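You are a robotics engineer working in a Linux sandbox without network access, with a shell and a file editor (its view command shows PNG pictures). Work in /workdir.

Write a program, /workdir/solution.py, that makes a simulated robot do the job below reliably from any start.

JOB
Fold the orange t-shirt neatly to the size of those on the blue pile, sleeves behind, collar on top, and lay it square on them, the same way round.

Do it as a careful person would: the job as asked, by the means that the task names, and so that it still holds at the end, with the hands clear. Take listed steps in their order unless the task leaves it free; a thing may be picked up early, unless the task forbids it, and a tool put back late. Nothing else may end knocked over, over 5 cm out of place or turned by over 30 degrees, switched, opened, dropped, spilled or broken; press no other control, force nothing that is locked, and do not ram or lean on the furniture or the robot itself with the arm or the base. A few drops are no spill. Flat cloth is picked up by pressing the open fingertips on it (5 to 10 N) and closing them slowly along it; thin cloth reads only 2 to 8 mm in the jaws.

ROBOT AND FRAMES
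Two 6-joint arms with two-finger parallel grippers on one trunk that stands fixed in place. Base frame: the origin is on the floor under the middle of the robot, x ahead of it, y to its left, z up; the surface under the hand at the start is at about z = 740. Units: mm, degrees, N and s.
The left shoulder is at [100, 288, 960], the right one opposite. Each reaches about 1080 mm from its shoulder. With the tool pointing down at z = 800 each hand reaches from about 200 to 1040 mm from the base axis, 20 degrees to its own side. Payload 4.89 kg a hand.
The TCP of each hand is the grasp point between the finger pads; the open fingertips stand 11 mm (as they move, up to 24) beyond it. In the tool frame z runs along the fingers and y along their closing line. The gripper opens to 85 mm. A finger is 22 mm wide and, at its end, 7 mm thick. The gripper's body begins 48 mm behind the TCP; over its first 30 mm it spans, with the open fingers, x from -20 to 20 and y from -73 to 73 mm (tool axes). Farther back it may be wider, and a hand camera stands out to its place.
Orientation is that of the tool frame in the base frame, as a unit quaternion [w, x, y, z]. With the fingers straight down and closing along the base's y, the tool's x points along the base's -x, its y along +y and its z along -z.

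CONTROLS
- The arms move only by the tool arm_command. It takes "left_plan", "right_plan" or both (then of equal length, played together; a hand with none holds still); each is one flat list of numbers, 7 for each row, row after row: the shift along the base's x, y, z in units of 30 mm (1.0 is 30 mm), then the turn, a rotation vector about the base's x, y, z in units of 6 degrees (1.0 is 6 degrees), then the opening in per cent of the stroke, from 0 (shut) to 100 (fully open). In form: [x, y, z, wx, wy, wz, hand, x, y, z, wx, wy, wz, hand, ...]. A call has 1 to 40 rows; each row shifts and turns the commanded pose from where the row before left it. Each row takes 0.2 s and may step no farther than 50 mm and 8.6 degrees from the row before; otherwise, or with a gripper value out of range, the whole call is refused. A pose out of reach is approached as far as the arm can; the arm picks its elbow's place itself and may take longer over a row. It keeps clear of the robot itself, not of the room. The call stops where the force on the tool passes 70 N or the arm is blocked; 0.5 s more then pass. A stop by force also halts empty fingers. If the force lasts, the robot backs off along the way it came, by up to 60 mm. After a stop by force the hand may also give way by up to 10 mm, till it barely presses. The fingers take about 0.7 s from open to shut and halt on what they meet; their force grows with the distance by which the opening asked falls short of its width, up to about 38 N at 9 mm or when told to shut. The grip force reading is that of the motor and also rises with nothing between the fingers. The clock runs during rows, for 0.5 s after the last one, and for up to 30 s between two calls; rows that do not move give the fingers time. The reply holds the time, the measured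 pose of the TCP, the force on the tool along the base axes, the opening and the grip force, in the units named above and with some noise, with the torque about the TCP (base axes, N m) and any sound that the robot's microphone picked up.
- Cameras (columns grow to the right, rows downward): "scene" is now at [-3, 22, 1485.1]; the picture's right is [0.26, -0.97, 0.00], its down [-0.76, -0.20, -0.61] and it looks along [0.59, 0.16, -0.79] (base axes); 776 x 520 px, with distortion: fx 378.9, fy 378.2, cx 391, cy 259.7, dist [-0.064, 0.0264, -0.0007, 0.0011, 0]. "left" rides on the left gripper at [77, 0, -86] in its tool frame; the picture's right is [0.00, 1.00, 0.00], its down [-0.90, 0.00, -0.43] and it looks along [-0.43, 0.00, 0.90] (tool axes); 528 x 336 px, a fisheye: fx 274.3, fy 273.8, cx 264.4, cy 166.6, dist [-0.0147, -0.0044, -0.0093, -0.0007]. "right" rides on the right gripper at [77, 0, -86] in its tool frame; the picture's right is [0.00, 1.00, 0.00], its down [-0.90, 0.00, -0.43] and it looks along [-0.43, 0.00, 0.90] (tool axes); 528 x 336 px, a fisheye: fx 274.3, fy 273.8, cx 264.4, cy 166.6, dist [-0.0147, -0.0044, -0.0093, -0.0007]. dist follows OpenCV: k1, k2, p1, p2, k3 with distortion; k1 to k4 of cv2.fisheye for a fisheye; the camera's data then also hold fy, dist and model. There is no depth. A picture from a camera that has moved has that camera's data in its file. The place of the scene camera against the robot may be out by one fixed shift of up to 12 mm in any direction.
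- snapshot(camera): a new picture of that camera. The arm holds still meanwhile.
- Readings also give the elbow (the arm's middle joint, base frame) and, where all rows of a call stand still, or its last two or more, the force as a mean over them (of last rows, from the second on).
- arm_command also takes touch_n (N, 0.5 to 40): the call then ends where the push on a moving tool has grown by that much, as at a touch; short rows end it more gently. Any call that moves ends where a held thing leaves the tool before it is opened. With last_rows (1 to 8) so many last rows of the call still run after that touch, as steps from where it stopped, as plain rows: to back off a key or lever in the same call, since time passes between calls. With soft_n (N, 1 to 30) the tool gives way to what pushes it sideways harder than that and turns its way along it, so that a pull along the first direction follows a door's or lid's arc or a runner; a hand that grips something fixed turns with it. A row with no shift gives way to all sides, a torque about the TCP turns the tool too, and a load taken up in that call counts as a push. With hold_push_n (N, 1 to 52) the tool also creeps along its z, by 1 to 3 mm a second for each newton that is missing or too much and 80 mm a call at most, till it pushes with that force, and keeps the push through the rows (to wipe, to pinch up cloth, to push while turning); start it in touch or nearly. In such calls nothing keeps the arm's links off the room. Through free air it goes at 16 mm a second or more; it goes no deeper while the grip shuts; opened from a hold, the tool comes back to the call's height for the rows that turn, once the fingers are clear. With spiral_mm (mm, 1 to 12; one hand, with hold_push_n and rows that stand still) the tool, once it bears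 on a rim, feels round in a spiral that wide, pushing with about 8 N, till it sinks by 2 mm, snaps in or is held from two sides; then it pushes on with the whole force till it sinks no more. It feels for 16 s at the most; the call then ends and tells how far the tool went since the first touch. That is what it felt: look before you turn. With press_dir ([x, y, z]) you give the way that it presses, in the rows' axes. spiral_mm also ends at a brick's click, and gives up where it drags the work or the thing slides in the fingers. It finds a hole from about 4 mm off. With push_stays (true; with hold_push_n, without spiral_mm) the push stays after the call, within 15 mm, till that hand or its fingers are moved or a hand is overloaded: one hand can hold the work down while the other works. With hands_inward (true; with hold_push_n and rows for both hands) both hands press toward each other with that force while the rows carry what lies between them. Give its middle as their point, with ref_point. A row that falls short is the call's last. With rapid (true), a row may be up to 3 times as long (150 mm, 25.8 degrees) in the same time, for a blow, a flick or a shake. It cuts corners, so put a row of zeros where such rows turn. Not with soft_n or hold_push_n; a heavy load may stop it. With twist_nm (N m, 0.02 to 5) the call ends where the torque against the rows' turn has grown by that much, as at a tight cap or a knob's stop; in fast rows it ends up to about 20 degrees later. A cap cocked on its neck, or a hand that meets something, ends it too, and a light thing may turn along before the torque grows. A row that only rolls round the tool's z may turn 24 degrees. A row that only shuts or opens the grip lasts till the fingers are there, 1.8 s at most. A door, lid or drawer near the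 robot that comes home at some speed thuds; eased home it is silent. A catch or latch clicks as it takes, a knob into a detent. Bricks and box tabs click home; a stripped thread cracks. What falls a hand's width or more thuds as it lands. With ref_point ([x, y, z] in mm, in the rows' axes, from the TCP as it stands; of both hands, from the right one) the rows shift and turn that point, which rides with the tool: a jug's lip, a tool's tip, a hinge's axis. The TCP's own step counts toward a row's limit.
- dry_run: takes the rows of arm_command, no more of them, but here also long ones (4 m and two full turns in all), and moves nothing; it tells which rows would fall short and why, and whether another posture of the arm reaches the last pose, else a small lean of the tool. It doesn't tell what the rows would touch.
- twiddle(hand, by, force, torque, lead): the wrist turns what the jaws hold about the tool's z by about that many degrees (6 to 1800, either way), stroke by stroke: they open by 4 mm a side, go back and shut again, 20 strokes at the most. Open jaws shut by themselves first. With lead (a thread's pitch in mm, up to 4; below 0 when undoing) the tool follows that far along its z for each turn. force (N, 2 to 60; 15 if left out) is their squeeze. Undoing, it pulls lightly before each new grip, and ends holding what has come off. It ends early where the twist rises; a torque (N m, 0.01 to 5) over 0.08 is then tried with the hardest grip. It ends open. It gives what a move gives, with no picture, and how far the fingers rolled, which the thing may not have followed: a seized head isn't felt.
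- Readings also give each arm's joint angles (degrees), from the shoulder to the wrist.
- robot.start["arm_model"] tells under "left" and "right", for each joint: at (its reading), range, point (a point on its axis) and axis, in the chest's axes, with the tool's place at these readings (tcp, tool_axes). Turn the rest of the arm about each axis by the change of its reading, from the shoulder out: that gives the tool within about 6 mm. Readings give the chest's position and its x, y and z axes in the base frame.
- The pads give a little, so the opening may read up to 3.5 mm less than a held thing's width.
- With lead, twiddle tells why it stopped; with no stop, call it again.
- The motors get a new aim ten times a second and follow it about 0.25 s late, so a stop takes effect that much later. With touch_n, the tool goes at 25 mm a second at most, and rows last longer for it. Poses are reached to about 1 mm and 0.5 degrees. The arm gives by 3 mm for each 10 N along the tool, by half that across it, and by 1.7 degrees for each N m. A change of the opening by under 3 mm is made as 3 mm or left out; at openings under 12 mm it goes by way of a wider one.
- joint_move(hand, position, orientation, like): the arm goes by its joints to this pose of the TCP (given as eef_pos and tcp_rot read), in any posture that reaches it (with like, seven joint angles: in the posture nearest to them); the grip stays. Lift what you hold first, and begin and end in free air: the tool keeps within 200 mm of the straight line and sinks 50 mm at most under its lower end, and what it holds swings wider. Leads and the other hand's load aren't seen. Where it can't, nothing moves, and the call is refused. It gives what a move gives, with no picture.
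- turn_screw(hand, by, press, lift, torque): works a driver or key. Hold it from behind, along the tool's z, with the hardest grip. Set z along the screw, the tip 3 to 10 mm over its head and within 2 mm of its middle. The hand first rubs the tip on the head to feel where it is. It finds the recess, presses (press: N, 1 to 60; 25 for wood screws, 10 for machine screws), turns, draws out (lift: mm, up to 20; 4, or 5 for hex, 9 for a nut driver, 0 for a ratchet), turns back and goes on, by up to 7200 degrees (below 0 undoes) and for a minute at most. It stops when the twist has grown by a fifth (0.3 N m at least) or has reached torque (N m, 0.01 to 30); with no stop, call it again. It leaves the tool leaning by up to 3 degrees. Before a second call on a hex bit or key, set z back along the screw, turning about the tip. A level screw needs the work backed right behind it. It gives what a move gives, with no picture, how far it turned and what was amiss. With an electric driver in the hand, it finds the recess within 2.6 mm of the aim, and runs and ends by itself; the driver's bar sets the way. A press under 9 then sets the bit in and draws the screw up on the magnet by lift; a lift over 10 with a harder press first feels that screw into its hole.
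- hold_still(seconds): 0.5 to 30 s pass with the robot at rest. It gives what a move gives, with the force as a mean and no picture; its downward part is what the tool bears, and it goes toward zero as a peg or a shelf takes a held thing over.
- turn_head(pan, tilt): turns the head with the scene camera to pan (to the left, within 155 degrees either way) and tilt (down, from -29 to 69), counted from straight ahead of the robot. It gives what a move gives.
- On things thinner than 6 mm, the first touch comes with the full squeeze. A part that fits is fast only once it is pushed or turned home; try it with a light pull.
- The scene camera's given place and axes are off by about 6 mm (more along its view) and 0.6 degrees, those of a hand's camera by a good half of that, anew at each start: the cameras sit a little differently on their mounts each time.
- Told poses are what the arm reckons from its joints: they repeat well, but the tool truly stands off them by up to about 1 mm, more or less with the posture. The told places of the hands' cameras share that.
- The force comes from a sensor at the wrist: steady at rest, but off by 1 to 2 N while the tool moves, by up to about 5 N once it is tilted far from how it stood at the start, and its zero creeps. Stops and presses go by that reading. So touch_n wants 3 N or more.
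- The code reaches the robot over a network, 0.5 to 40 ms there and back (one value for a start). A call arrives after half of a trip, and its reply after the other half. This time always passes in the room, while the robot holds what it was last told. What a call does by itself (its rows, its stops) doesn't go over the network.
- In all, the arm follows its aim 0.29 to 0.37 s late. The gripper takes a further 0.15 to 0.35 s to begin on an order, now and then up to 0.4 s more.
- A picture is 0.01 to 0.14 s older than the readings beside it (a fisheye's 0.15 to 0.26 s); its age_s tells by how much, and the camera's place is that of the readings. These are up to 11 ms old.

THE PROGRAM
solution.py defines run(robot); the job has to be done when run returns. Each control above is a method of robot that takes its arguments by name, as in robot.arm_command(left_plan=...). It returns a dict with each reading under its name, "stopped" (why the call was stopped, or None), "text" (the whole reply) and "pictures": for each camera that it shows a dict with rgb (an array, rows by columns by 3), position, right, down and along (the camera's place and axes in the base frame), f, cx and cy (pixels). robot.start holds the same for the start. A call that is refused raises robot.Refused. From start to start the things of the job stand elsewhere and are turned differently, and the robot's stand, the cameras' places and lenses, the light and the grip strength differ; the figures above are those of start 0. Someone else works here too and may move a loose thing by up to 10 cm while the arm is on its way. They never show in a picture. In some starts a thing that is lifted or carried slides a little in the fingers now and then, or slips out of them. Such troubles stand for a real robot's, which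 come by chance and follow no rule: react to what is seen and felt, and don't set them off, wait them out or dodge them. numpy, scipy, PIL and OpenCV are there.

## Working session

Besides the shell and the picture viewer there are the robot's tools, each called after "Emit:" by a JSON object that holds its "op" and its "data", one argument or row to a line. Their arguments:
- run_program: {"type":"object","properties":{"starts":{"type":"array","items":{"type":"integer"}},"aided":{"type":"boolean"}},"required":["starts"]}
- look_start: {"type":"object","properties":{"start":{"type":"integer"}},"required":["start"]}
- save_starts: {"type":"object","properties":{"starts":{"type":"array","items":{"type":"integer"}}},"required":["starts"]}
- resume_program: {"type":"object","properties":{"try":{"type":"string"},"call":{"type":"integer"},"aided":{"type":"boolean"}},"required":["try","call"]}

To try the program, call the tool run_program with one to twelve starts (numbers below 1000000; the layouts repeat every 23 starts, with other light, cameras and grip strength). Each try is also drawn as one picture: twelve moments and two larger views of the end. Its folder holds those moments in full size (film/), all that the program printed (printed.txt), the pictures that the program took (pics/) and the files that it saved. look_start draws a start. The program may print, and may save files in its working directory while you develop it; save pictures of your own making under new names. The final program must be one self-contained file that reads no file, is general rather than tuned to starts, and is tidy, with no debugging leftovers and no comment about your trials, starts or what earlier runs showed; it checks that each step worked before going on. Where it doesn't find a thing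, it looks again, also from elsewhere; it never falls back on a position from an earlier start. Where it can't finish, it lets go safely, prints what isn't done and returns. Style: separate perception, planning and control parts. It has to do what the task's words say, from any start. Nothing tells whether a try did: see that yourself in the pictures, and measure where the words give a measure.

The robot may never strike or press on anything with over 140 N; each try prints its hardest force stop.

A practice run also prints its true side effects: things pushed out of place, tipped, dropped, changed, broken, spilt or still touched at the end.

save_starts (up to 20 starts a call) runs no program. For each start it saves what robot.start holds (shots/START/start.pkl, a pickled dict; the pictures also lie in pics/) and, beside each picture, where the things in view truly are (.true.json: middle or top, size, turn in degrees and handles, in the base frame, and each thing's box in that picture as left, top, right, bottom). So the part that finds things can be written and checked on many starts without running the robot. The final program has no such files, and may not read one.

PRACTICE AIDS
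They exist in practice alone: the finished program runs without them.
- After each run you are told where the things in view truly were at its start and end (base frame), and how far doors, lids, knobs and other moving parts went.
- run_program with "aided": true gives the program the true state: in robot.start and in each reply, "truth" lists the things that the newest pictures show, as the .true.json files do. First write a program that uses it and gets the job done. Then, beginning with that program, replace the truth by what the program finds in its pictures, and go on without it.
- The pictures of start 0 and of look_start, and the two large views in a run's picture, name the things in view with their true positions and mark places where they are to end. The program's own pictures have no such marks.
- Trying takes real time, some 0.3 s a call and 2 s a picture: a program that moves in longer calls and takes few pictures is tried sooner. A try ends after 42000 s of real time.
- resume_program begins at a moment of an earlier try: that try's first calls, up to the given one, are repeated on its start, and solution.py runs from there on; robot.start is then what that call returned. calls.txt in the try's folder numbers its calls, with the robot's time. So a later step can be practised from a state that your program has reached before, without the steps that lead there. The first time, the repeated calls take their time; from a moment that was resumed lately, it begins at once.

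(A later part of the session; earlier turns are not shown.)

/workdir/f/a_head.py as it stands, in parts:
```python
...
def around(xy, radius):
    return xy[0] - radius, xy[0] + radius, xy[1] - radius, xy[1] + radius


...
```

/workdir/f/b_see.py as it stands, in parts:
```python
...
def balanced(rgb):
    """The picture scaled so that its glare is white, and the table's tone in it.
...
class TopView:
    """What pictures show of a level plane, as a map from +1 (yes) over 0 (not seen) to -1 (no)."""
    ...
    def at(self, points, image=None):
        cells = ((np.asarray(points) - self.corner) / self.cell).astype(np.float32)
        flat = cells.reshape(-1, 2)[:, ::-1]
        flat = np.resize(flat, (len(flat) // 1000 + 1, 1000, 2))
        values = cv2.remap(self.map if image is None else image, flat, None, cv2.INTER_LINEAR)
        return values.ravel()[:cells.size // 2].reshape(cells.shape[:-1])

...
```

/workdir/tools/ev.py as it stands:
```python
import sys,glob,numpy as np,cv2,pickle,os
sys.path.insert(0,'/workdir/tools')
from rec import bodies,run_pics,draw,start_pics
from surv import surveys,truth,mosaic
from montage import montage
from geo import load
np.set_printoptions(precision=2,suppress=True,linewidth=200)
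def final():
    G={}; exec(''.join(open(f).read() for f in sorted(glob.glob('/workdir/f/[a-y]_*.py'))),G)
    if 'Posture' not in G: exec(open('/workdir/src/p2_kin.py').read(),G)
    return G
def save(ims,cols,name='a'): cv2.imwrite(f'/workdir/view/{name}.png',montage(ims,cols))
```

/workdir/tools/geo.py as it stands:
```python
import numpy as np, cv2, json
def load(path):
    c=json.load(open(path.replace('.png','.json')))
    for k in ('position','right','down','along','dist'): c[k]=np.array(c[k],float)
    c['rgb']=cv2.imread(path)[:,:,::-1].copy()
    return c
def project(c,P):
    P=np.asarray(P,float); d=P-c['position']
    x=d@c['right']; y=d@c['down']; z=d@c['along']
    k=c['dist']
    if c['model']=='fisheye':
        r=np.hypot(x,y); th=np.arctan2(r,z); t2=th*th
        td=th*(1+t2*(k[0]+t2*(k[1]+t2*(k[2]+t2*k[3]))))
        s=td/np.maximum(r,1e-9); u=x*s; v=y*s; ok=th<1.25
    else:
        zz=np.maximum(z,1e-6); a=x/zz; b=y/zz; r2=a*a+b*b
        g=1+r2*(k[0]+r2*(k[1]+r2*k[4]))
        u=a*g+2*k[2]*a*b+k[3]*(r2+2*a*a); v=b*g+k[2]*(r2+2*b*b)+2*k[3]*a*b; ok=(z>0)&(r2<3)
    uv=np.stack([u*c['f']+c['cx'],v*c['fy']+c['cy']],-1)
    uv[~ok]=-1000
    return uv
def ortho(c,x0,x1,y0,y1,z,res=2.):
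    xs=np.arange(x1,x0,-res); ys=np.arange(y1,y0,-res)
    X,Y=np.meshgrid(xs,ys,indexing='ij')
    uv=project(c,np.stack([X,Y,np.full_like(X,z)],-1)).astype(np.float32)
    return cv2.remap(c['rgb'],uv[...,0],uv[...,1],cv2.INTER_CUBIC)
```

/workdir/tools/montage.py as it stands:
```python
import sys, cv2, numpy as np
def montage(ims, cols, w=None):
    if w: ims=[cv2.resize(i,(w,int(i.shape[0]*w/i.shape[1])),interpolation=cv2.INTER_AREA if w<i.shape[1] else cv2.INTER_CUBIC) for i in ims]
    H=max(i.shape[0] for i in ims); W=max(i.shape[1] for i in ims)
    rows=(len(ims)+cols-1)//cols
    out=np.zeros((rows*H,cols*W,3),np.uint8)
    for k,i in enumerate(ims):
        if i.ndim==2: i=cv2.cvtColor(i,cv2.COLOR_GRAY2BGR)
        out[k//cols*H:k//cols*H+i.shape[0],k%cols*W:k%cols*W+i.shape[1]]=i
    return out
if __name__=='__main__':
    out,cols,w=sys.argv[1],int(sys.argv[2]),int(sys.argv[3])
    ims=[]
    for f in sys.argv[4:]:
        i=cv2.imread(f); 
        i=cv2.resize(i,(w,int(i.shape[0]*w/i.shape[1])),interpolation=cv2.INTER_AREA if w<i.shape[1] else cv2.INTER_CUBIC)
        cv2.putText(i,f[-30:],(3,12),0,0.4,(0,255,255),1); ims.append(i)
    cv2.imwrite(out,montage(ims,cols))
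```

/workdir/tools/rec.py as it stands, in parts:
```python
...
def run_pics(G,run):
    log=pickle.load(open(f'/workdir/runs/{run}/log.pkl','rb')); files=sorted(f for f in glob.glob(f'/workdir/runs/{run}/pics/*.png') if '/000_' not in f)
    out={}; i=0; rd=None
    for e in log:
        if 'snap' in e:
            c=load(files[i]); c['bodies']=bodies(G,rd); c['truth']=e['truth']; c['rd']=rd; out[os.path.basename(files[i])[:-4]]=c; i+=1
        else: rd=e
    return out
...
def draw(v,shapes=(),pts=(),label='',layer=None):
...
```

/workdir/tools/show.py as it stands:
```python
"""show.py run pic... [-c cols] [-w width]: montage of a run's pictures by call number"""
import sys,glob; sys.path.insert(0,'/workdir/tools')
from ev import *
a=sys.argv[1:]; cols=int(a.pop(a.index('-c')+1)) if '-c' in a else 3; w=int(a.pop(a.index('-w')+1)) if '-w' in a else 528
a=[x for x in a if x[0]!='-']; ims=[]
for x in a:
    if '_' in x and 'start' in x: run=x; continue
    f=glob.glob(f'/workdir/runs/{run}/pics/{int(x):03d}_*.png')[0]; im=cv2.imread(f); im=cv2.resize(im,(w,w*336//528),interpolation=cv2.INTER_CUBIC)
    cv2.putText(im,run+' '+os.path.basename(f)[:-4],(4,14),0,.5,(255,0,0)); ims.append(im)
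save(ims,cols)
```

```bash
cd /workdir; cat runs/020_start8/debug.txt | cut -c1-230;  ls runs/020_start8/pics | grep png | tr '\n' ' '
```

```text
      folding_place F(725,-84,180.0)
#1 fold_in_half/hang t62.5 W75  | [894,81,1248] y0 l39 F[1.8,-4.0,-0.8] w2.4 | [894,-249,1247] y-0 l30 F[-1.8,0.7,-0.2] w2.4
#2 fold_in_half t68.4 W162  | [526,80,895] y35 l20 F[-1.8,-0.7,0.7] w2.4 | [526,-248,895] y-35 l20 F[0.2,1.4,0.7] w2.4
      truth [[536,-256,891],[534,86,903],[631,163,747],[589,-327,750]] neck [716.0, -91.0, 742.0] top 912.0
      find_collar (F(731,-91,179.3),0.695)
#5 fold_in_half t71.7 W221  | [699,74,754] y-1 l0 F[-0.6,-1.0,1.0] w2.4 | [691,-254,754] y-1 l0 F[-0.2,0.3,1.0] w2.4
#6 fold_in_half/release t74.0 W249  | [705,84,864] y-1 l0 F[-0.4,-0.8,0.0] w24.4 | [696,-265,864] y-1 l0 F[0.4,-0.5,0.4] w24.4
      seam_depth -0.00863
#7 take_cuffs/look t75.6 W253  | [637,47,1067] y0 l13 F[-0.8,0.2,-0.1] w85.2 | [637,-223,1067] y-0 l13 F[0.9,-0.5,0.2] w85.2
      truth [[701,-263,742],[709,82,752],[634,166,743],[592,-327,750]] neck [723.0, -93.0, 742.0] top 765.0
      find_halved (F(723,-96,178.3),0.5)
      find_cuff ([569.1,132.8],[-0.5,0.9])
      find_cuff ([555.6,-328.2],[-0.5,-0.8])
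#10 take_cuffs/pinch t77.9 W260  | [573,125,822] y28 l0 F[0.1,-0.4,0.4] w31.6 | [560,-320,822] y-32 l0 F[0.5,0.6,0.8] w30.8
      aim [573.3,125.4] [0.0,0.0]
      aim [560.2,-321.0] [2.2,3.4]
#13 take_cuffs/pinch t79.6 W274  | [574,126,742] y29 l0 F[-0.3,-0.5,1.9] w31.6 | [563,-318,743] y-32 l0 F[0.4,-0.4,3.6] w30.8
#14 take_cuffs/pinch t81.2 W307  | [574,125,743] y29 l0 F[0.4,-2.1,5.4] w2.8 | [564,-317,743] y-32 l0 F[0.6,1.3,6.4] w2.4
#15 fold_sides t83.5 W359  | [574,125,743] y29 l0 F[-0.3,-2.3,6.0] w2.8 | [578,-62,753] y29 l0 F[0.2,-0.1,0.4] w2.4
#16 fold_sides/release t85.7 W413  | [574,125,743] y29 l0 F[-0.5,-1.4,6.1] w2.8 | [552,-17,863] y29 l0 F[0.2,-0.1,0.0] w24.4
#17 fold_sides t87.9 W464  | [574,125,743] y29 l0 F[-0.2,-1.3,6.8] w2.8 | [630,-393,1037] y0 l13 F[0.5,0.4,0.4] w85.2
#18 fold_sides t90.1 W523  | [575,-112,760] y-32 l0 F[-0.7,0.2,1.3] w2.8 | [630,-393,1037] y0 l13 F[0.7,0.1,0.3] w85.2
#19 fold_sides/release t92.4 W572  | [547,-156,869] y-32 l0 F[0.0,-0.5,0.0] w24.0 | [630,-393,1037] y0 l13 F[0.5,0.0,0.4] w85.2
#20 measure_pile/look t94.5 W585  | [807,316,1041] y-0 l9 F[-0.7,-0.8,0.4] w84.8 | [630,-392,1037] y0 l13 F[0.5,-0.1,0.8] w85.2
      truth [[690,-134,750],[698,-42,754],[590,-135,787],[549,-70,751]] neck [712.0, -106.0, 742.0] top 787.0
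      measure_pile F(791,313,-2.1)
      stacking_place F(691,317,-2.1)
#22 stack/slide_pile t97.0 W592  | [952,308,894] y-2 l6 F[0.4,-1.1,0.6] w84.8 | [520,-449,1060] y-0 l0 F[0.1,0.5,0.7] w85.2
#23 stack/slide_pile t100.0 W598  | [952,308,734] y-2 l0 F[-0.5,-0.8,0.6] w84.8 | [520,-450,1060] y-0 l0 F[0.3,0.0,1.0] w85.2
#24 stack/slide_pile t103.1 W610  | [823,312,737] y-2 l21 F[-0.7,0.5,0.3] w84.8 | [520,-450,1060] y-0 l0 F[0.2,0.1,0.8] w85.2
#25 stack/slide_pile t104.5 W613  | [863,311,897] y-2 l12 F[-1.7,-0.5,-0.4] w84.8 | [520,-450,1060] y0 l0 F[0.1,0.3,0.3] w85.2
#26 measure_pile/look t105.8 W615  | [726,317,1036] y0 l13 F[-1.4,0.1,0.4] w84.8 | [520,-450,1060] y0 l0 F[0.0,-0.1,0.5] w85.2
      measure_pile F(699,311,0.5)
#28 stack t107.5 W621  | [735,310,1036] y0 l13 F[-1.7,0.2,-0.4] w84.8 | [628,-92,1037] y0 l13 F[0.3,-0.4,0.2] w85.2
      extent (F(587,-101,178.3),[243.1,197.2])
#31 stack/pinch t109.8 W628  | [471,-20,826] y-92 l9 F[0.3,-0.5,0.4] w36.0 | [467,-175,827] y88 l9 F[-0.4,0.3,0.6] w36.4
      aim [471.5,-20.6] [1.9,-4.1]
      aim [467.0,-173.8] [0.0,0.0]
#34 stack/pinch t111.5 W651  | [473,-25,747] y-92 l9 F[-0.2,-0.4,1.3] w36.4 | [468,-174,747] y88 l9 F[-0.9,-0.3,3.3] w36.4
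#35 stack/pinch t113.0 W711  | [474,-25,747] y-92 l9 F[0.4,-1.0,6.0] w1.2 | [469,-173,749] y88 l10 F[0.9,-0.9,10.4] w3.2
#36 stack t117.6 W799  | [545,392,1047] y-89 l0 F[-0.6,-0.9,0.1] w0.8 | [546,225,1046] y90 l0 F[0.0,-0.3,0.0] w2.8
      truth [[559,255,818],[559,348,816],[607,357,878],[553,307,923]] neck [543.0, 291.0, 802.0] top 1056.0
      truth [[559,255,818],[559,348,816],[606,357,878],[552,307,923]] neck [543.0, 291.0, 802.0] top 1056.0
#39 stack t121.0 W884  | [806,394,791] y-89 l0 F[-1.3,-0.3,1.7] w0.8 | [808,228,793] y91 l24 F[-4.6,0.3,5.2] w2.8
#40 stack/release t125.5 W943  | [849,395,901] y-89 l0 F[-0.3,0.2,0.2] w24.0 | [850,230,901] y91 l36 F[-1.8,0.8,1.7] w23.6
#41 inspect t129.0 W949  | [734,311,1076] y-0 l13 F[-1.2,0.2,0.0] w85.2 | [520,-450,1060] y0 l0 F[-0.3,0.3,0.6] w23.6
      truth [[601,251,791],[580,328,792],[686,357,783],[709,302,787]] neck [576.0, 276.0, 798.0] top 819.0
      extent (F(698,299,0.5),[244.2,210.4])
>>> The shirt measures 244 by 210 mm and lies within 14 mm of the pile's edges.
#43 leave/slide_pile t130.6 W952  | [537,310,897] y1 l21 F[0.4,-1.4,-0.1] w85.2 | [520,-449,1060] y-0 l0 F[0.1,0.1,0.6] w23.6
#44 leave/slide_pile t132.7 W955  | [539,309,738] y0 l21 F[1.0,-1.5,-0.1] w85.2 | [520,-450,1060] y-0 l0 F[0.1,-0.1,0.7] w23.6
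#45 leave/slide_pile t135.8 W986  | [659,310,740] y1 l21 F[-4.6,-1.3,6.8] w86.4 | [520,-450,1060] y-0 l0 F[0.2,-0.1,0.9] w23.6
#46 leave/slide_pile t137.4 W990  | [620,310,897] y1 l21 F[1.0,-1.0,0.1] w85.2 | [520,-450,1060] y-0 l0 F[0.0,-0.2,0.7] w23.6
#47 leave t138.7 W992  | [520,450,1060] y-0 l0 F[0.1,-0.4,-0.2] w85.2 | [520,-450,1060] y0 l0 F[-0.2,0.3,0.4] w23.6
058_left.png 059_right.png 064_left.png 065_right.png 067_left.png 068_right.png 080_left.png 088_left.png 090_right.png 091_left.png 093_left.png 094_right.png 100_left.png 101_right.png 106_left.png 
```

```bash
cd /workdir; python3 tools/show.py 020_start8 64 67 90 93 94 100 101 106 -c 3 -w 528
```

```text
(no output)
```

View /workdir/view/a.png

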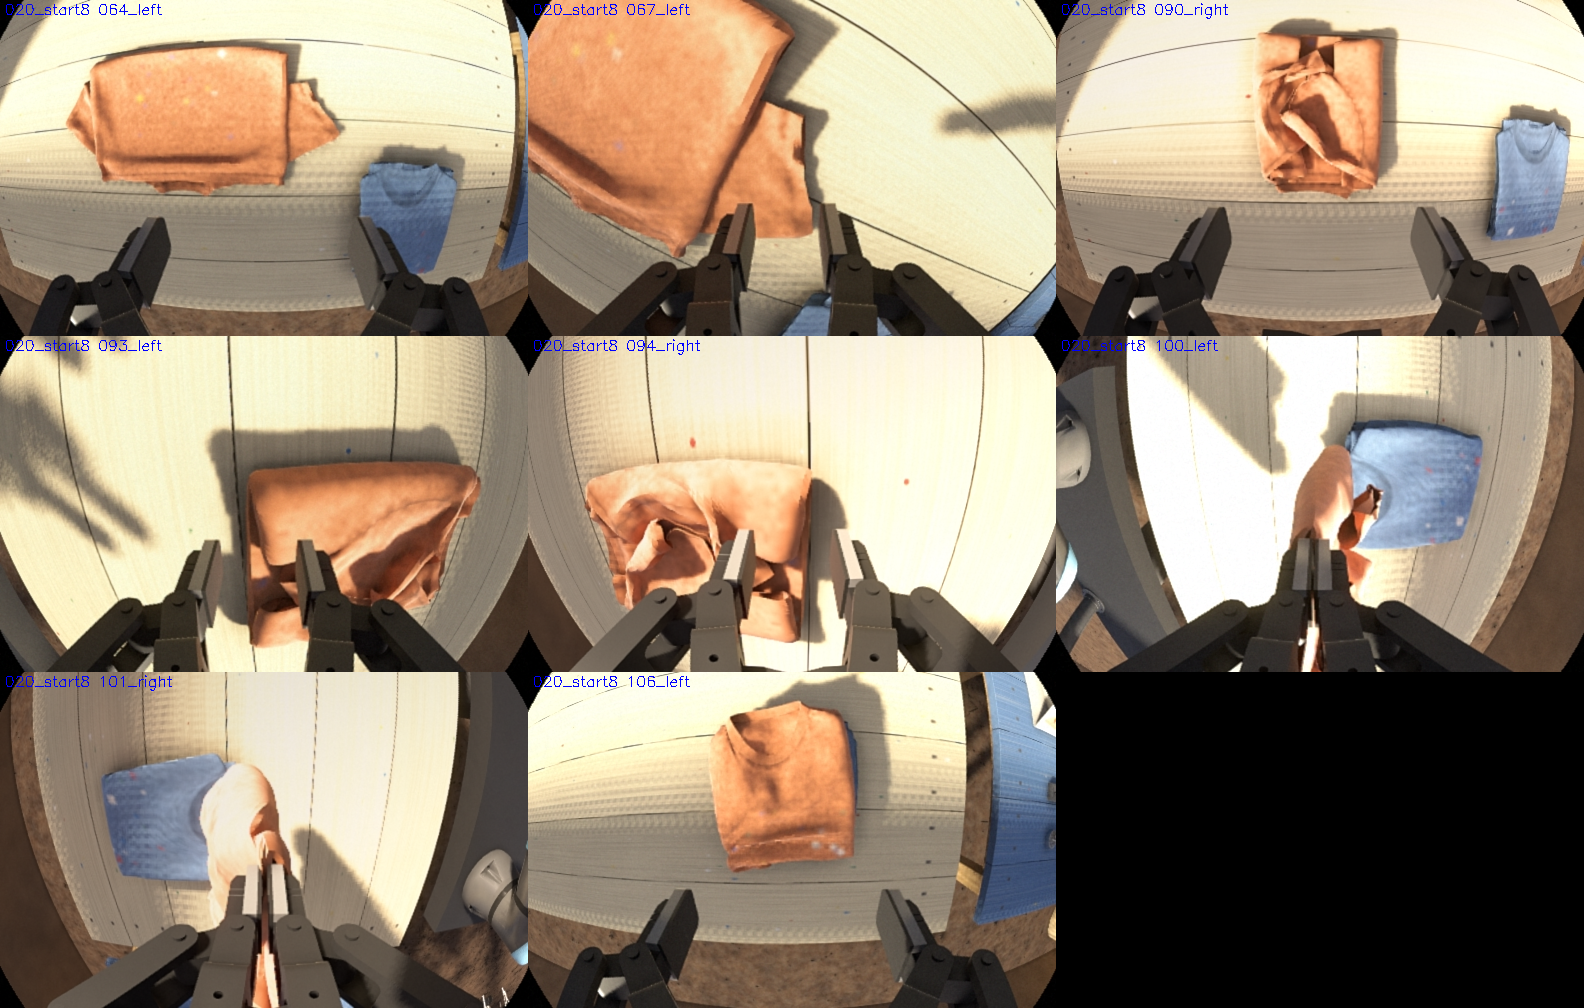

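```bash
cd /workdir && cat > /tmp/h5.py <<'E'
import sys; sys.path.insert(0,'/workdir/tools')
from ev import *
G=final(); globals().update({k:v for k,v in G.items() if k[0]!='_'})
P=run_pics(G,'020_start8'); ims=[]
for k,c,n,h in (('067_left',(569,133),(-.5,.87),2),('064_left',(569,133),(-.5,.87),2),('094_right',(464,-174),(-1,0),10),('094_right',(480,-196),(0,-1),10),('093_left',(464,-24),(-1,0),10)):
    v=TopView([P[k]],around(np.array(c),100),None,orange,h,0.6); print(k,balanced(P[k]['rgb'])[1])
    for t in range(-15,36,4):
        q=np.array(c)+t*np.array(n); print('  ',t,[int(v.at(q[None],np.ascontiguousarray(v.layers[0][0][...,i]))[0]) for i in range(3)],round(float(v.at(q[None])[0]),2),end=';')
    print()
    ims+=[draw(v,pts=[c],layer=0,label=k),draw(v,pts=[c])]
save(ims,4)
E
python3 /tmp/h5.py
```

```text
067_left (np.float32(0.09701465), np.float32(239.99103))
   -15 [254, 193, 160] 0.1;   -11 [254, 197, 161] 0.0;   -7 [139, 81, 63] 1.0;   -3 [101, 58, 46] 1.0;   1 [103, 88, 85] -0.96;   5 [129, 114, 108] -1.0;   9 [252, 240, 225] -0.93;   13 [253, 245, 231] -1.0;   17 [253, 248, 236] -1.0;   21 [255, 249, 238] -1.0;   25 [254, 251, 246] -1.0;   29 [254, 250, 241] -1.0;   33 [253, 250, 245] -1.0;
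064_left (np.float32(0.088437535), np.float32(240.24583))
   -15 [251, 191, 148] 0.25;   -11 [252, 199, 159] 0.0;   -7 [188, 129, 95] 0.95;   -3 [124, 77, 55] 0.99;   1 [134, 108, 95] -0.44;   5 [192, 175, 157] -0.99;   9 [248, 239, 220] -0.97;   13 [253, 249, 232] -0.75;   17 [250, 246, 230] -0.74;   21 [251, 248, 238] -0.74;   25 [254, 252, 247] -0.74;   29 [253, 253, 246] -0.74;   33 [252, 251, 242] -0.73;
094_right (np.float32(0.105828464), np.float32(231.15868))
   -15 [254, 198, 150] 0.0;   -11 [254, 191, 141] 0.12;   -7 [254, 169, 114] 0.99;   -3 [154, 89, 57] 1.0;   1 [88, 70, 61] -0.5;   5 [92, 77, 68] -0.86;   9 [98, 83, 73] -0.92;   13 [119, 101, 87] -0.92;   17 [215, 191, 159] -1.0;   21 [254, 250, 221] -1.0;   25 [254, 252, 225] -1.0;   29 [254, 254, 234] -1.0;   33 [254, 254, 238] -1.0;
094_right (np.float32(0.105828464), np.float32(231.15868))
   -15 [255, 228, 187] 0.0;   -11 [255, 227, 186] 0.0;   -7 [254, 222, 180] 0.37;   -3 [251, 225, 189] 0.39;   1 [235, 201, 159] -1.0;   5 [253, 229, 188] 0.26;   9 [254, 237, 199] -0.45;   13 [254, 240, 207] -0.7;   17 [254, 241, 210] -0.86;   21 [254, 243, 213] -0.97;   25 [254, 244, 217] -1.0;   29 [253, 244, 219] -1.0;   33 [253, 245, 225] -1.0;
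093_left (np.float32(0.0927196), np.float32(236.095))
   -15 [126, 74, 59] 1.0;   -11 [115, 69, 53] 1.0;   -7 [89, 56, 47] 1.0;   -3 [70, 63, 62] -1.0;   1 [60, 54, 52] -1.0;   5 [88, 79, 79] -1.0;   9 [105, 94, 93] -1.0;   13 [202, 185, 168] -1.0;   17 [251, 243, 232] -1.0;   21 [251, 245, 236] -1.0;   25 [251, 248, 240] -1.0;   29 [251, 248, 239] -1.0;   33 [250, 247, 240] -1.0;
```

View /workdir/view/a.png

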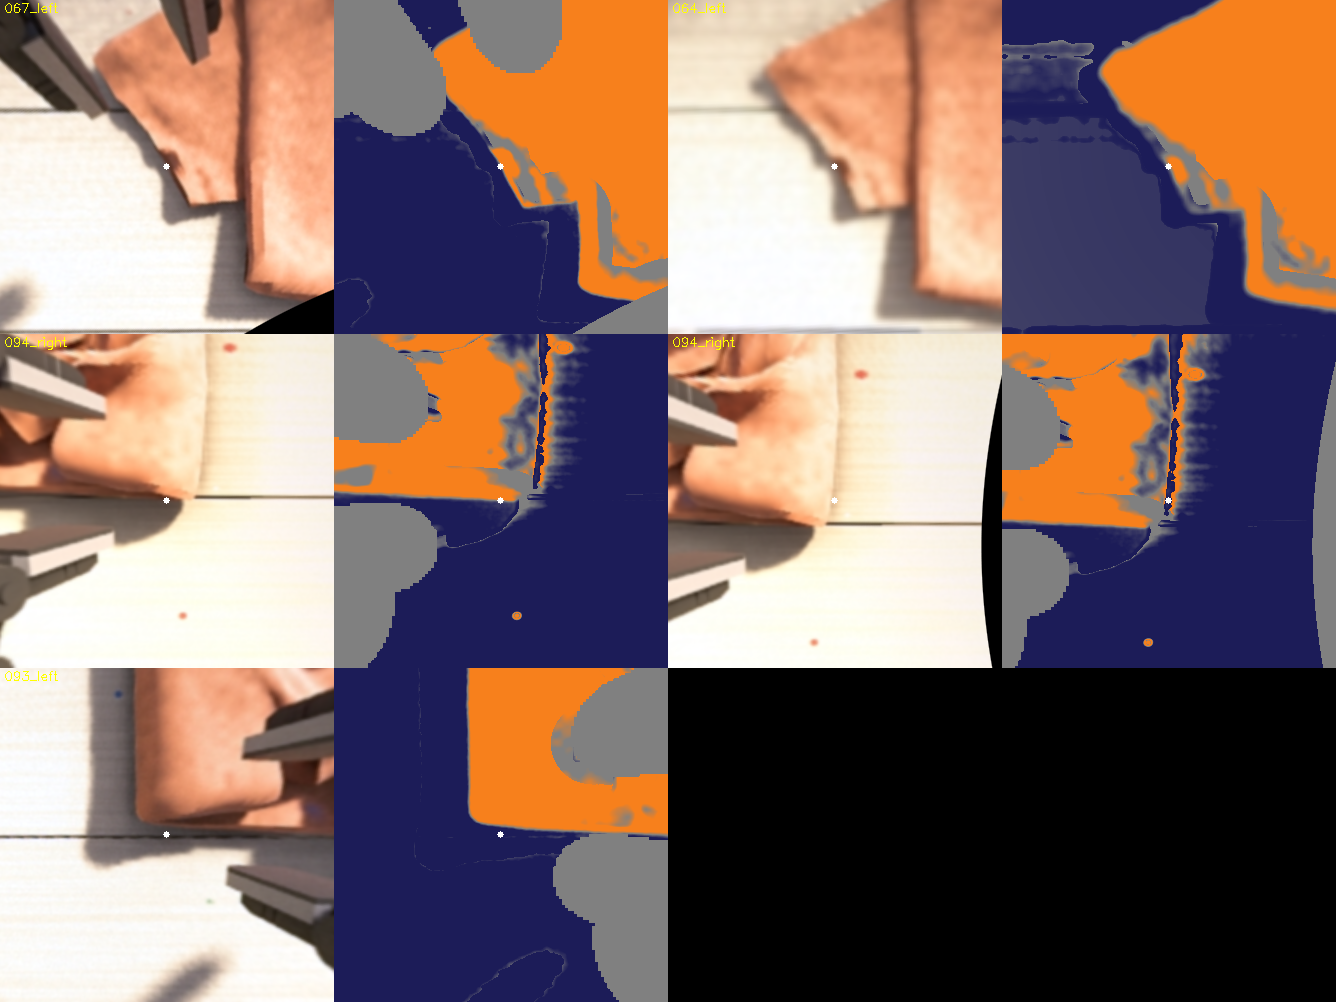

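```bash
cd /workdir && ls && ls runs && wc -l f/*.py && cat f/a_head.py f/b_see.py
```

```text
__pycache__
f
mk.sh
mkf.sh
old
pics
runs
shots
solution.py
src
start0
tools
view
x
003_start0
004_start14
004_start15
005_start14
005_start15
006_start13
006_start5
007_start13
007_start5
008_start5
009_start5
010_start5
011_start5
012_start5
013_start100
013_start101
013_start102
013_start103
013_start92
013_start93
013_start94
013_start95
013_start96
013_start97
013_start98
013_start99
014_start104
014_start105
014_start106
014_start107
014_start108
014_start109
014_start110
014_start111
014_start112
014_start113
014_start114
015_start5
016_start13
016_start8
017_start8
018_start13
019_start8
020_start8
  100 f/a_head.py
  196 f/b_see.py
  114 f/c_find.py
  326 f/d_plan.py
  179 f/e_act.py
  273 f/g_job.py
   57 f/z_debug.py
 1245 total
"""Folds the crumpled orange t-shirt and lays it on the blue pile.

The shirt is spread by passing it from corner to corner until both hands hold its hem. It is laid face
down and folded in half, its sides are folded in, and it is turned over onto the pile.
Lengths are in mm and angles in degrees; heights count from the table's top.
"""
from itertools import product

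import cv2
import numpy as np
from scipy.spatial.transform import Rotation

HANDS = ("left", "right")
SIDE = {"left": 1, "right": -1}
OTHER = {"left": "right", "right": "left"}
ATTEMPTS = 8
TABLE_Z = 740.0
TIP = 23.0  # from the TCP to the ends of the nearly shut fingers

# The t-shirt laid flat, in a frame between its neck points that points toward the hem.
LENGTH = 470.0
NECK, SLEEVE_TIP, SLEEVE_END, ARMPIT, HEM = np.array([(0, 58), (114, 260), (197, 216), (195, 172), (LENGTH, 173)], float)
# The folded ones, in a frame at their middle that points away from the collar.
PILE_SIZE, PILE_TOP, PILE_HEIGHT = np.array([244.0, 215.0]), np.array([228.0, 200.0]), 41.0
FOLD = 238.0  # where the shirt is folded across
CREASE = 83.0  # where its sides are folded in


class Setback(Exception):
    """A step did not turn out as it should."""


# ---------------------------------------------------------------- Geometry

def unit(v):
    v = np.asarray(v, float)
    return v / max(np.linalg.norm(v), 1e-9)


def heading(degrees):
    return np.array([np.cos(np.radians(degrees)), np.sin(np.radians(degrees))])


def angle(v):
    return float(np.degrees(np.arctan2(v[1], v[0])))


def wrap(degrees, period=360):
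    return (degrees + period / 2) % period - period / 2


def leftward(v):
    return np.array([-v[1], v[0]])


def mirror(points, side=-1):
    return np.asarray(points, float) * (1, side)


def distance(a, b):
    return float(np.linalg.norm(np.asarray(a)[:2] - np.asarray(b)[:2]))


def above(xy, height):
    return np.array([xy[0], xy[1], TABLE_Z + height], float)


def around(xy, radius):
    return xy[0] - radius, xy[0] + radius, xy[1] - radius, xy[1] + radius


def inside(bounds, xy, margin=0.0):
    x, y = xy[..., 0], xy[..., 1]
    return (x > bounds[0] + margin) & (x < bounds[1] - margin) & (y > bounds[2] + margin) & (y < bounds[3] - margin)


class Frame:
    """A place and a direction in the table's plane; local points are (along, to the left)."""

    def __init__(self, origin, turn):
        self.origin, self.turn = np.array(origin[:2], float), float(turn)
        self.axes = np.array([heading(turn), heading(turn + 90)])

    def place(self, local):
        return self.origin + np.asarray(local, float) @ self.axes

    def direction(self, local):
        return np.asarray(local, float) @ self.axes

    def local(self, point):
        return (np.asarray(point, float)[..., :2] - self.origin) @ self.axes.T

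    def moved(self, along=0.0, left=0.0, turn=0.0):
        return Frame(self.place((along, left)), self.turn + turn)

    def side(self, hand):
        """+1 if that hand works on this frame's left, else -1."""
        return SIDE[hand] if self.axes[0][0] > 0 else -SIDE[hand]


# ---------------------------------------------------------------- Perception

def project(camera, points):
    """Pixels of points in the base frame, and their distances from the lens."""
    d = np.asarray(points, float) - camera["position"]
    x, y, z = d @ camera["right"], d @ camera["down"], d @ camera["along"]
    k = camera["dist"]
    if camera["model"] == "fisheye":
        r = np.maximum(np.hypot(x, y), 1e-9)
        t = np.arctan2(r, z)
        bent = t * np.polyval([k[3], k[2], k[1], k[0], 1], t * t)
        u, v, seen = x * bent / r, y * bent / r, t < 1.02
    else:
        a, b = x / np.maximum(z, 1e-6), y / np.maximum(z, 1e-6)
        r2 = np.minimum(a * a + b * b, 9)
        gain = np.polyval([k[4], k[1], k[0], 1], r2)
        u = a * gain + 2 * k[2] * a * b + k[3] * (r2 + 2 * a * a)
        v = b * gain + k[2] * (r2 + 2 * b * b) + 2 * k[3] * a * b
        seen = r2 < 3
    pixels = np.stack([u * camera["f"] + camera["cx"], v * camera["fy"] + camera["cy"]], -1)
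    pixels[~seen] = -1000
    return pixels.astype(np.float32), np.linalg.norm(d, axis=-1)


def hidden(camera, points):
    """Which points lie behind a part of the robot (camera["bodies"]: rods with radii)."""
    rays = points - camera["position"]
    rays /= np.linalg.norm(rays, axis=-1, keepdims=True)
    covered = np.zeros(points.shape[:-1], bool)
    for a, b, radius in camera["bodies"]:
        steps = int(np.linalg.norm(b - a) / (0.6 * radius)) + 2
        for ball in np.linspace(a, b, steps) - camera["position"]:
            if ball @ ball > (1.1 * radius) ** 2:
                covered |= rays @ ball > np.sqrt(ball @ ball - radius ** 2)
    return covered


def balanced(rgb):
    """The picture scaled so that its glare is white, and the table's tone in it.

    The tone is the table's redness (r - g) / r in the shade and its blue level in the sun.
    """
    smooth = cv2.GaussianBlur(rgb.astype(np.float32), (0, 0), 0.7)
    pixels = smooth.reshape(-1, 3)[::5]
    glare = pixels[pixels.sum(1) >= np.percentile(pixels.sum(1), 98)].mean(0)
    gain = 255 / (glare if glare.min() > 205 else np.float32(max(glare.max(), 235)))
    r, g, b = (pixels * gain).T
    shaded, sunlit = (r > 50) & (r < 215) & (g < 1.03 * r) & (g > 0.79 * r) & (b < 0.95 * g), (r > 235) & (g > r - 20)
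    return smooth * gain, (np.percentile(1 - g[shaded] / r[shaded], 35) if shaded.sum() > 300 else 0.08,
                           np.percentile(b[sunlit], 30) if sunlit.sum() > 300 else 230)


def disc(radius):
    return cv2.getStructuringElement(cv2.MORPH_ELLIPSE, (2 * int(radius) + 1,) * 2)


def orange(r, g, b, tone, cell):
    """Per cell: +1 for orange cloth, -1 for anything else, and how far that can be trusted."""
    needed = 3 + r * (tone[0] + 0.12)
    vote = np.clip((r - g - needed) / (0.35 * needed + 2), -1, 1)
    trust = np.interp(g, [225, 245], [1, 0.02]) * np.interp(r, [12, 30], [0.05, 1])
    # Cloth in full sun fades to the same cream as the table does at the rim of a shadow.
    faded = np.clip(np.maximum(r - g - 22, tone[1] - 40 - b) / 11, -1, 1)
    shadow = cv2.morphologyEx(((r < 235) & (vote < -0.3)).astype(np.uint8), cv2.MORPH_OPEN, disc(5 / cell))
    faded[(cv2.dilate(shadow, disc(20 / cell)) > 0) & (faded > 0)] = 0
    sunlit = (r > 243) & (faded > vote)
    return np.where(sunlit, faded, vote), np.where(sunlit & (faded > 0), np.maximum(trust, 0.2), trust)


def blue(r, g, b, tone, cell):
    return np.clip((b - 1.05 * r - 2) / (0.03 * b + 2), -1, 1), np.interp(r, [235, 250], [1, 0.05])


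def bare(r, g, b, tone, cell):
    """+1 for the table's own top, -1 for the browner ground and for anything blue."""
    pale = np.clip((r * (tone[0] + 0.07) - (r - g)) / (0.03 * r + 1), -1, 1)
    return np.minimum(pale, -blue(r, g, b, tone, cell)[0]), np.interp(r, [15, 40], [0.05, 1])


class TopView:
    """What pictures show of a level plane, as a map from +1 (yes) over 0 (not seen) to -1 (no)."""

    def __init__(self, pictures, bounds, table=None, judge=orange, height=2.0, cell=2.0):
        self.corner, self.cell = np.array([bounds[0], bounds[2]], float), cell
        x, y = np.meshgrid(np.arange(bounds[0], bounds[1], cell), np.arange(bounds[2], bounds[3], cell), indexing="ij")
        self.xy = np.stack([x, y], -1)
        points = np.stack([x, y, np.full_like(x, TABLE_Z + height)], -1)
        self.layers = [self._layer(camera, points, judge) for camera in pictures]
        total = sum(weight for _, _, weight in self.layers)
        self.map = (sum(vote * weight for _, vote, weight in self.layers) / (total + 0.02)).astype(np.float32)
        if table is not None:
            self.map[~inside(table, self.xy, 8)] = -0.3

    def _layer(self, camera, points, judge):
        pixels, reach = project(camera, points)
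        picture, tone = balanced(camera["rgb"])
        colours = cv2.remap(picture, pixels, None, cv2.INTER_LINEAR)
        framed = inside((0, picture.shape[1] - 1, 0, picture.shape[0] - 1), pixels, 2)
        covered = cv2.resize(hidden(camera, points[::3, ::3]).astype(np.float32), framed.shape[::-1]) > 0.01
        vote, trust = judge(*np.moveaxis(colours, -1, 0), tone, self.cell)
        return colours, vote, trust * (framed & ~covered) * (550 / reach) ** 6

    def at(self, points, image=None):
        cells = ((np.asarray(points) - self.corner) / self.cell).astype(np.float32)
        flat = cells.reshape(-1, 2)[:, ::-1]
        flat = np.resize(flat, (len(flat) // 1000 + 1, 1000, 2))
        values = cv2.remap(self.map if image is None else image, flat, None, cv2.INTER_LINEAR)
        return values.ravel()[:cells.size // 2].reshape(cells.shape[:-1])

    def blob(self, near=None):
        """The points of the largest patch, or of a large one nearest to a place."""
        mask = cv2.morphologyEx((self.map > 0.1).astype(np.uint8), cv2.MORPH_OPEN, disc(4.5 / self.cell))
        joined = cv2.morphologyEx(mask, cv2.MORPH_CLOSE, disc(11 / self.cell))
        count, labels, stats, _ = cv2.connectedComponentsWithStats(joined)
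        if count < 2:
            return np.zeros((0, 2))
        areas = stats[1:, cv2.CC_STAT_AREA]
        patches = [self.xy[labels == i + 1] for i in np.argsort(-areas) if areas[i] > 0.2 * areas.max()]
        if near is None:
            return patches[0]
        return min(patches, key=lambda patch: np.linalg.norm(patch - near, axis=1).min())

    def edges(self, points, normals, span, blur=9):
        """How far along each normal the map steps from yes to no, and how clearly (0 to 1)."""
        offsets = np.arange(-span - blur, span + blur + 1.0)
        profile = self.at(points[:, None] + normals[:, None] * offsets[:, None])
        kernel = np.array([[1] * blur + [0] + [-1] * blur], np.float32) / (2 * blur)
        step, offsets = cv2.filter2D(profile, -1, kernel)[:, blur:-blur], offsets[blur:-blur]
        best = np.argmax(step - 0.1 * np.abs(offsets) / span, axis=1)
        return offsets[best], step[np.arange(len(best)), best]


def outline(*lines, spacing=8.0):
    """Points and outward normals along lines that have the cloth on their left."""
    points, normals = [], []
    for line in lines:
        for a, b in zip(np.array(line[:-1], float), np.array(line[1:], float)):
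            count = max(1, round(distance(a, b) / spacing))
            points += [a + (b - a) * (i + 0.5) / count for i in range(count)]
            normals += [-leftward(unit(b - a))] * count
    return np.array(points), np.array(normals)


def symmetric(*line):
    """The outline of a line on a frame's left and of its mirror image."""
    return outline(line, mirror(line[::-1]))


def box(length, width):
    return symmetric((length / 2, 0), (length / 2, width / 2), (-length / 2, width / 2), (-length / 2, 0))


def fit_outline(view, shape, guess, shift=60.0, turn=15.0):
    """The frame near a guess in which an outline matches the view, and how well (1 at best)."""
    points, normals = shape
    middle = points.mean(0)
    steps = np.arange(-shift, shift + 1, 7.0)
    shifts = np.stack(np.meshgrid(steps, steps), -1).reshape(-1, 1, 2)
    best = -np.inf
    for extra in np.arange(-turn, turn + 0.1, 2.5):
        frame = Frame(guess.place(middle), guess.turn + extra).moved(*-middle)
        p, n = frame.place(points[::2]), frame.direction(normals[::2])
        score = (view.at(p - 8 * n + shifts) - view.at(p + 8 * n + shifts)).mean(1)
        score -= 0.1 * np.linalg.norm(shifts[:, 0], axis=1) / 100
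        if score.max() > best:
            best, found = score.max(), Frame(frame.origin + shifts[score.argmax(), 0], frame.turn)
    levers = points - middle
    slopes = np.column_stack([normals, (levers[:, 0] * normals[:, 1] - levers[:, 1] * normals[:, 0]) / 100])
    for span in (14, 12, 10, 10):
        offsets, clear = view.edges(found.place(points), found.direction(normals), span)
        weighted = slopes.T * np.clip(clear - 0.4, 0, 1) / (1 + (offsets / (0.4 * span)) ** 2)
        along, left, twist = np.linalg.solve(weighted @ slopes + 0.3 * np.eye(3), weighted @ offsets)
        found = found.moved(*(middle + (along, left)), np.degrees(twist / 100)).moved(*-middle)
    return found, float(np.clip(clear, 0, 1).mean())


def best_run(values):
    """Start and end of the stretch with the largest sum."""
    sums = np.concatenate([[0], np.cumsum(values)])
    end = np.argmax(sums - np.minimum.accumulate(sums))
    return np.argmin(sums[:end + 1]), end


def find_table(pictures):
    """The table's top as (near, far, right, left), or None."""
    view = TopView(pictures, (150, 1550, -1000, 1000), judge=bare, height=0, cell=5)
    votes = np.clip(8 * view.map, -1, 1) - 0.05
    right, left = votes.shape[1] // 4, 3 * votes.shape[1] // 4
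    for _ in range(3):
        near, far = best_run(votes[:, right:left].sum(1))
        right, left = best_run(votes[near:far].sum(0))
    if min(far - near, left - right) * view.cell < 500:
        return None
    return tuple(view.corner[[0, 0, 1, 1]] + view.cell * (np.array([near, far, right, left]) - 0.5))
```

```bash
cd /workdir && cat f/c_find.py
```

```text
def seam_depth(view, frame, seam):
    """How much darker than both its sides a curved seam is, at the best place near where it is expected."""
    points, normals = frame.place(seam[0]), frame.direction(seam[1])
    shifts = frame.direction(np.stack(np.meshgrid(np.arange(-14, 15, 2.0), np.arange(-12, 13, 2.0)), -1).reshape(-1, 1, 2))
    depths = []
    for colours, _, _ in view.layers:
        shade = cv2.GaussianBlur(np.log(colours.sum(-1) + 20), (0, 0), 1.5 / view.cell)
        inner, on, outer = (view.at(points + shifts + offset * normals, shade) for offset in (-7, 0, 7))
        depths.append(np.percentile(np.minimum(inner, outer) - on, 40, axis=1).max())
    return float(max(depths))


def shows_front(view, shirt):
    """Whether the deep scoop of the collar's front lies on top."""
    return seam_depth(view, shirt, symmetric((24, 62), (45, 55), (63, 42), (75, 22), (80, 0))) > 0.014


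def find_pile(pictures, table):
    """Roughly where the blue pile is, or None."""
    points = TopView(pictures, table, table, blue, PILE_HEIGHT, 4).blob()
    return points.mean(0) if len(points) * 4 ** 2 > 0.3 * PILE_TOP.prod() else None


def measure_pile(picture, near, turn=None):
    """The pile's frame, or None if it is not seen clearly. Its collar tells the direction unless that is known."""
    view = TopView([picture], around(near, 270), None, blue, PILE_HEIGHT - 3, 1.5)
    points = view.blob(near)
    if len(points) < 500:
        return None
    middle, _, square = cv2.minAreaRect(points.astype(np.float32))
    turns = (square, square + 90) if turn is None else (turn + wrap(square - turn, 90),)
    pile, match = max((fit_outline(view, box(*PILE_TOP), Frame(middle, t), 21, 7.5) for t in turns),
                      key=lambda fit: fit[1])
    if turn is None:
        collar = symmetric((-105, 62), (-85, 56), (-72, 48), (-64, 40), (-50, 30), (-44, 15), (-43, 0))
        lead = seam_depth(view, pile, collar) - seam_depth(view, pile.moved(turn=180), collar)
        if abs(lead) < 0.012:
            return None
        pile = pile.moved(turn=180 * (lead < 0))
    return pile if match > 0.5 else None


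def track_pile(pictures, pile):
    """The pile's frame, changed only if the pictures show clearly that it has been moved."""
    view = TopView(pictures, around(pile.origin, 300), None, blue, PILE_HEIGHT - 3, 2.5)
    (moved, new), (_, old) = (fit_outline(view, box(*PILE_TOP), pile, *slack) for slack in ((112, 20), (7, 2.5)))
    return moved if new > max(old + 0.15, 0.45) else pile


def find_shirt(pictures, table):
    """Points all over the orange shirt, or None."""
    points = TopView(pictures, table, table, orange, 6, 3).blob()
    return points if 12000 < len(points) * 3 ** 2 < 260000 else None


def find_sleeves(view, laid, ends):
    """Each hand's sleeve tip and the way it points, in a shirt that two hands have laid down by two corners.

    laid points the way the hands went and ends are their last places. They held both sleeves, or a sleeve
    and the opposite corner of the hem. Returns None if the shirt looks like neither.
    """
    held = {hand: (ends[hand], laid.side(hand) * laid.axes[1]) for hand in HANDS}
    options = [(find_skirt(view, laid)[1], held)]
    for hand in HANDS:
        side = -laid.side(hand)
        sleeve, hem = mirror(SLEEVE_TIP, -side), mirror(HEM, side)
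        turned = Frame((0, 0), angle(ends[OTHER[hand]] - ends[hand]) - angle(hem - sleeve))
        guess = Frame((ends["left"] + ends["right"]) / 2 - turned.place((sleeve + hem) / 2), turned.turn)
        line = [ARMPIT + (110, 0), ARMPIT, SLEEVE_END, SLEEVE_TIP, NECK, (12, 0), mirror(NECK), mirror(NECK + SLEEVE_TIP) / 2]
        shirt, match = fit_outline(view, outline(mirror(line, side)[::side]), guess, 60, 20)
        loose = shirt.place(mirror(SLEEVE_TIP, side)), shirt.direction(mirror(heading(100), side))
        options.append((match, {**held, OTHER[hand]: loose}))
    match, sleeves = max(options, key=lambda option: option[0])
    return sleeves if match > 0.55 else None


def find_skirt(view, laid):
    """The shirt's frame, from its lower half, after it was laid down by both sleeves; and how well that fits."""
    return fit_outline(view, symmetric((LENGTH, 0), HEM, HEM - (170, 0)), laid.moved(SLEEVE_TIP[0], turn=180), 70, 15)


def find_collar(view, guess):
    """The shirt's frame, from its collar and shoulders, while the hem is still held up; and how well that fits."""
    return fit_outline(view, symmetric(0.6 * NECK + 0.4 * SLEEVE_TIP, NECK, (10, 25), (12, 0)), guess, 42, 5)


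def find_halved(view, guess):
    """The shirt's frame, from the corners of the body folded in half; and how well that fits."""
    side = HEM[1] + 6
    fold, hem = symmetric((FOLD + 8, 0), (FOLD + 8, side), (FOLD - 26, side)), symmetric((54, side), (28, side))
    return fit_outline(view, (np.vstack([fold[0], hem[0]]), np.vstack([fold[1], hem[1]])), guess, 21, 7.5)


def find_cuff(view, shirt, side):
    """A point on the outer edge of a sleeve, open or bunched, and that edge's normal; None if no sleeve stands out."""
    along = np.arange(100, 201, 5.0)
    line = np.column_stack([along, np.full_like(along, 230 * side)])
    offsets, clear = view.edges(shirt.place(line), np.tile(side * shirt.axes[1], (len(along), 1)), 50, 14)
    found = (clear > 0.4) & (offsets > -44)
    along, out = along[found], 230 + offsets[found]
    if len(along) < 7:
        return None
    middle = np.clip(160, along[3], along[-4])
    near = np.argsort(np.abs(along - middle))[:7]
    slope, there = np.polyfit(along[near] - middle, out[near], 1)
    return shirt.place((middle, side * there)), shirt.direction(unit((-np.clip(slope, -0.6, 0.4), side)))


def extent(points, frame):
    """The frame moved to the middle of a patch, and the patch's size (length, width)."""
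    low, high = np.percentile(frame.local(points), (1.5, 98.5), axis=0)
    return frame.moved(*(low + high) / 2), (high - low) / 0.97
```

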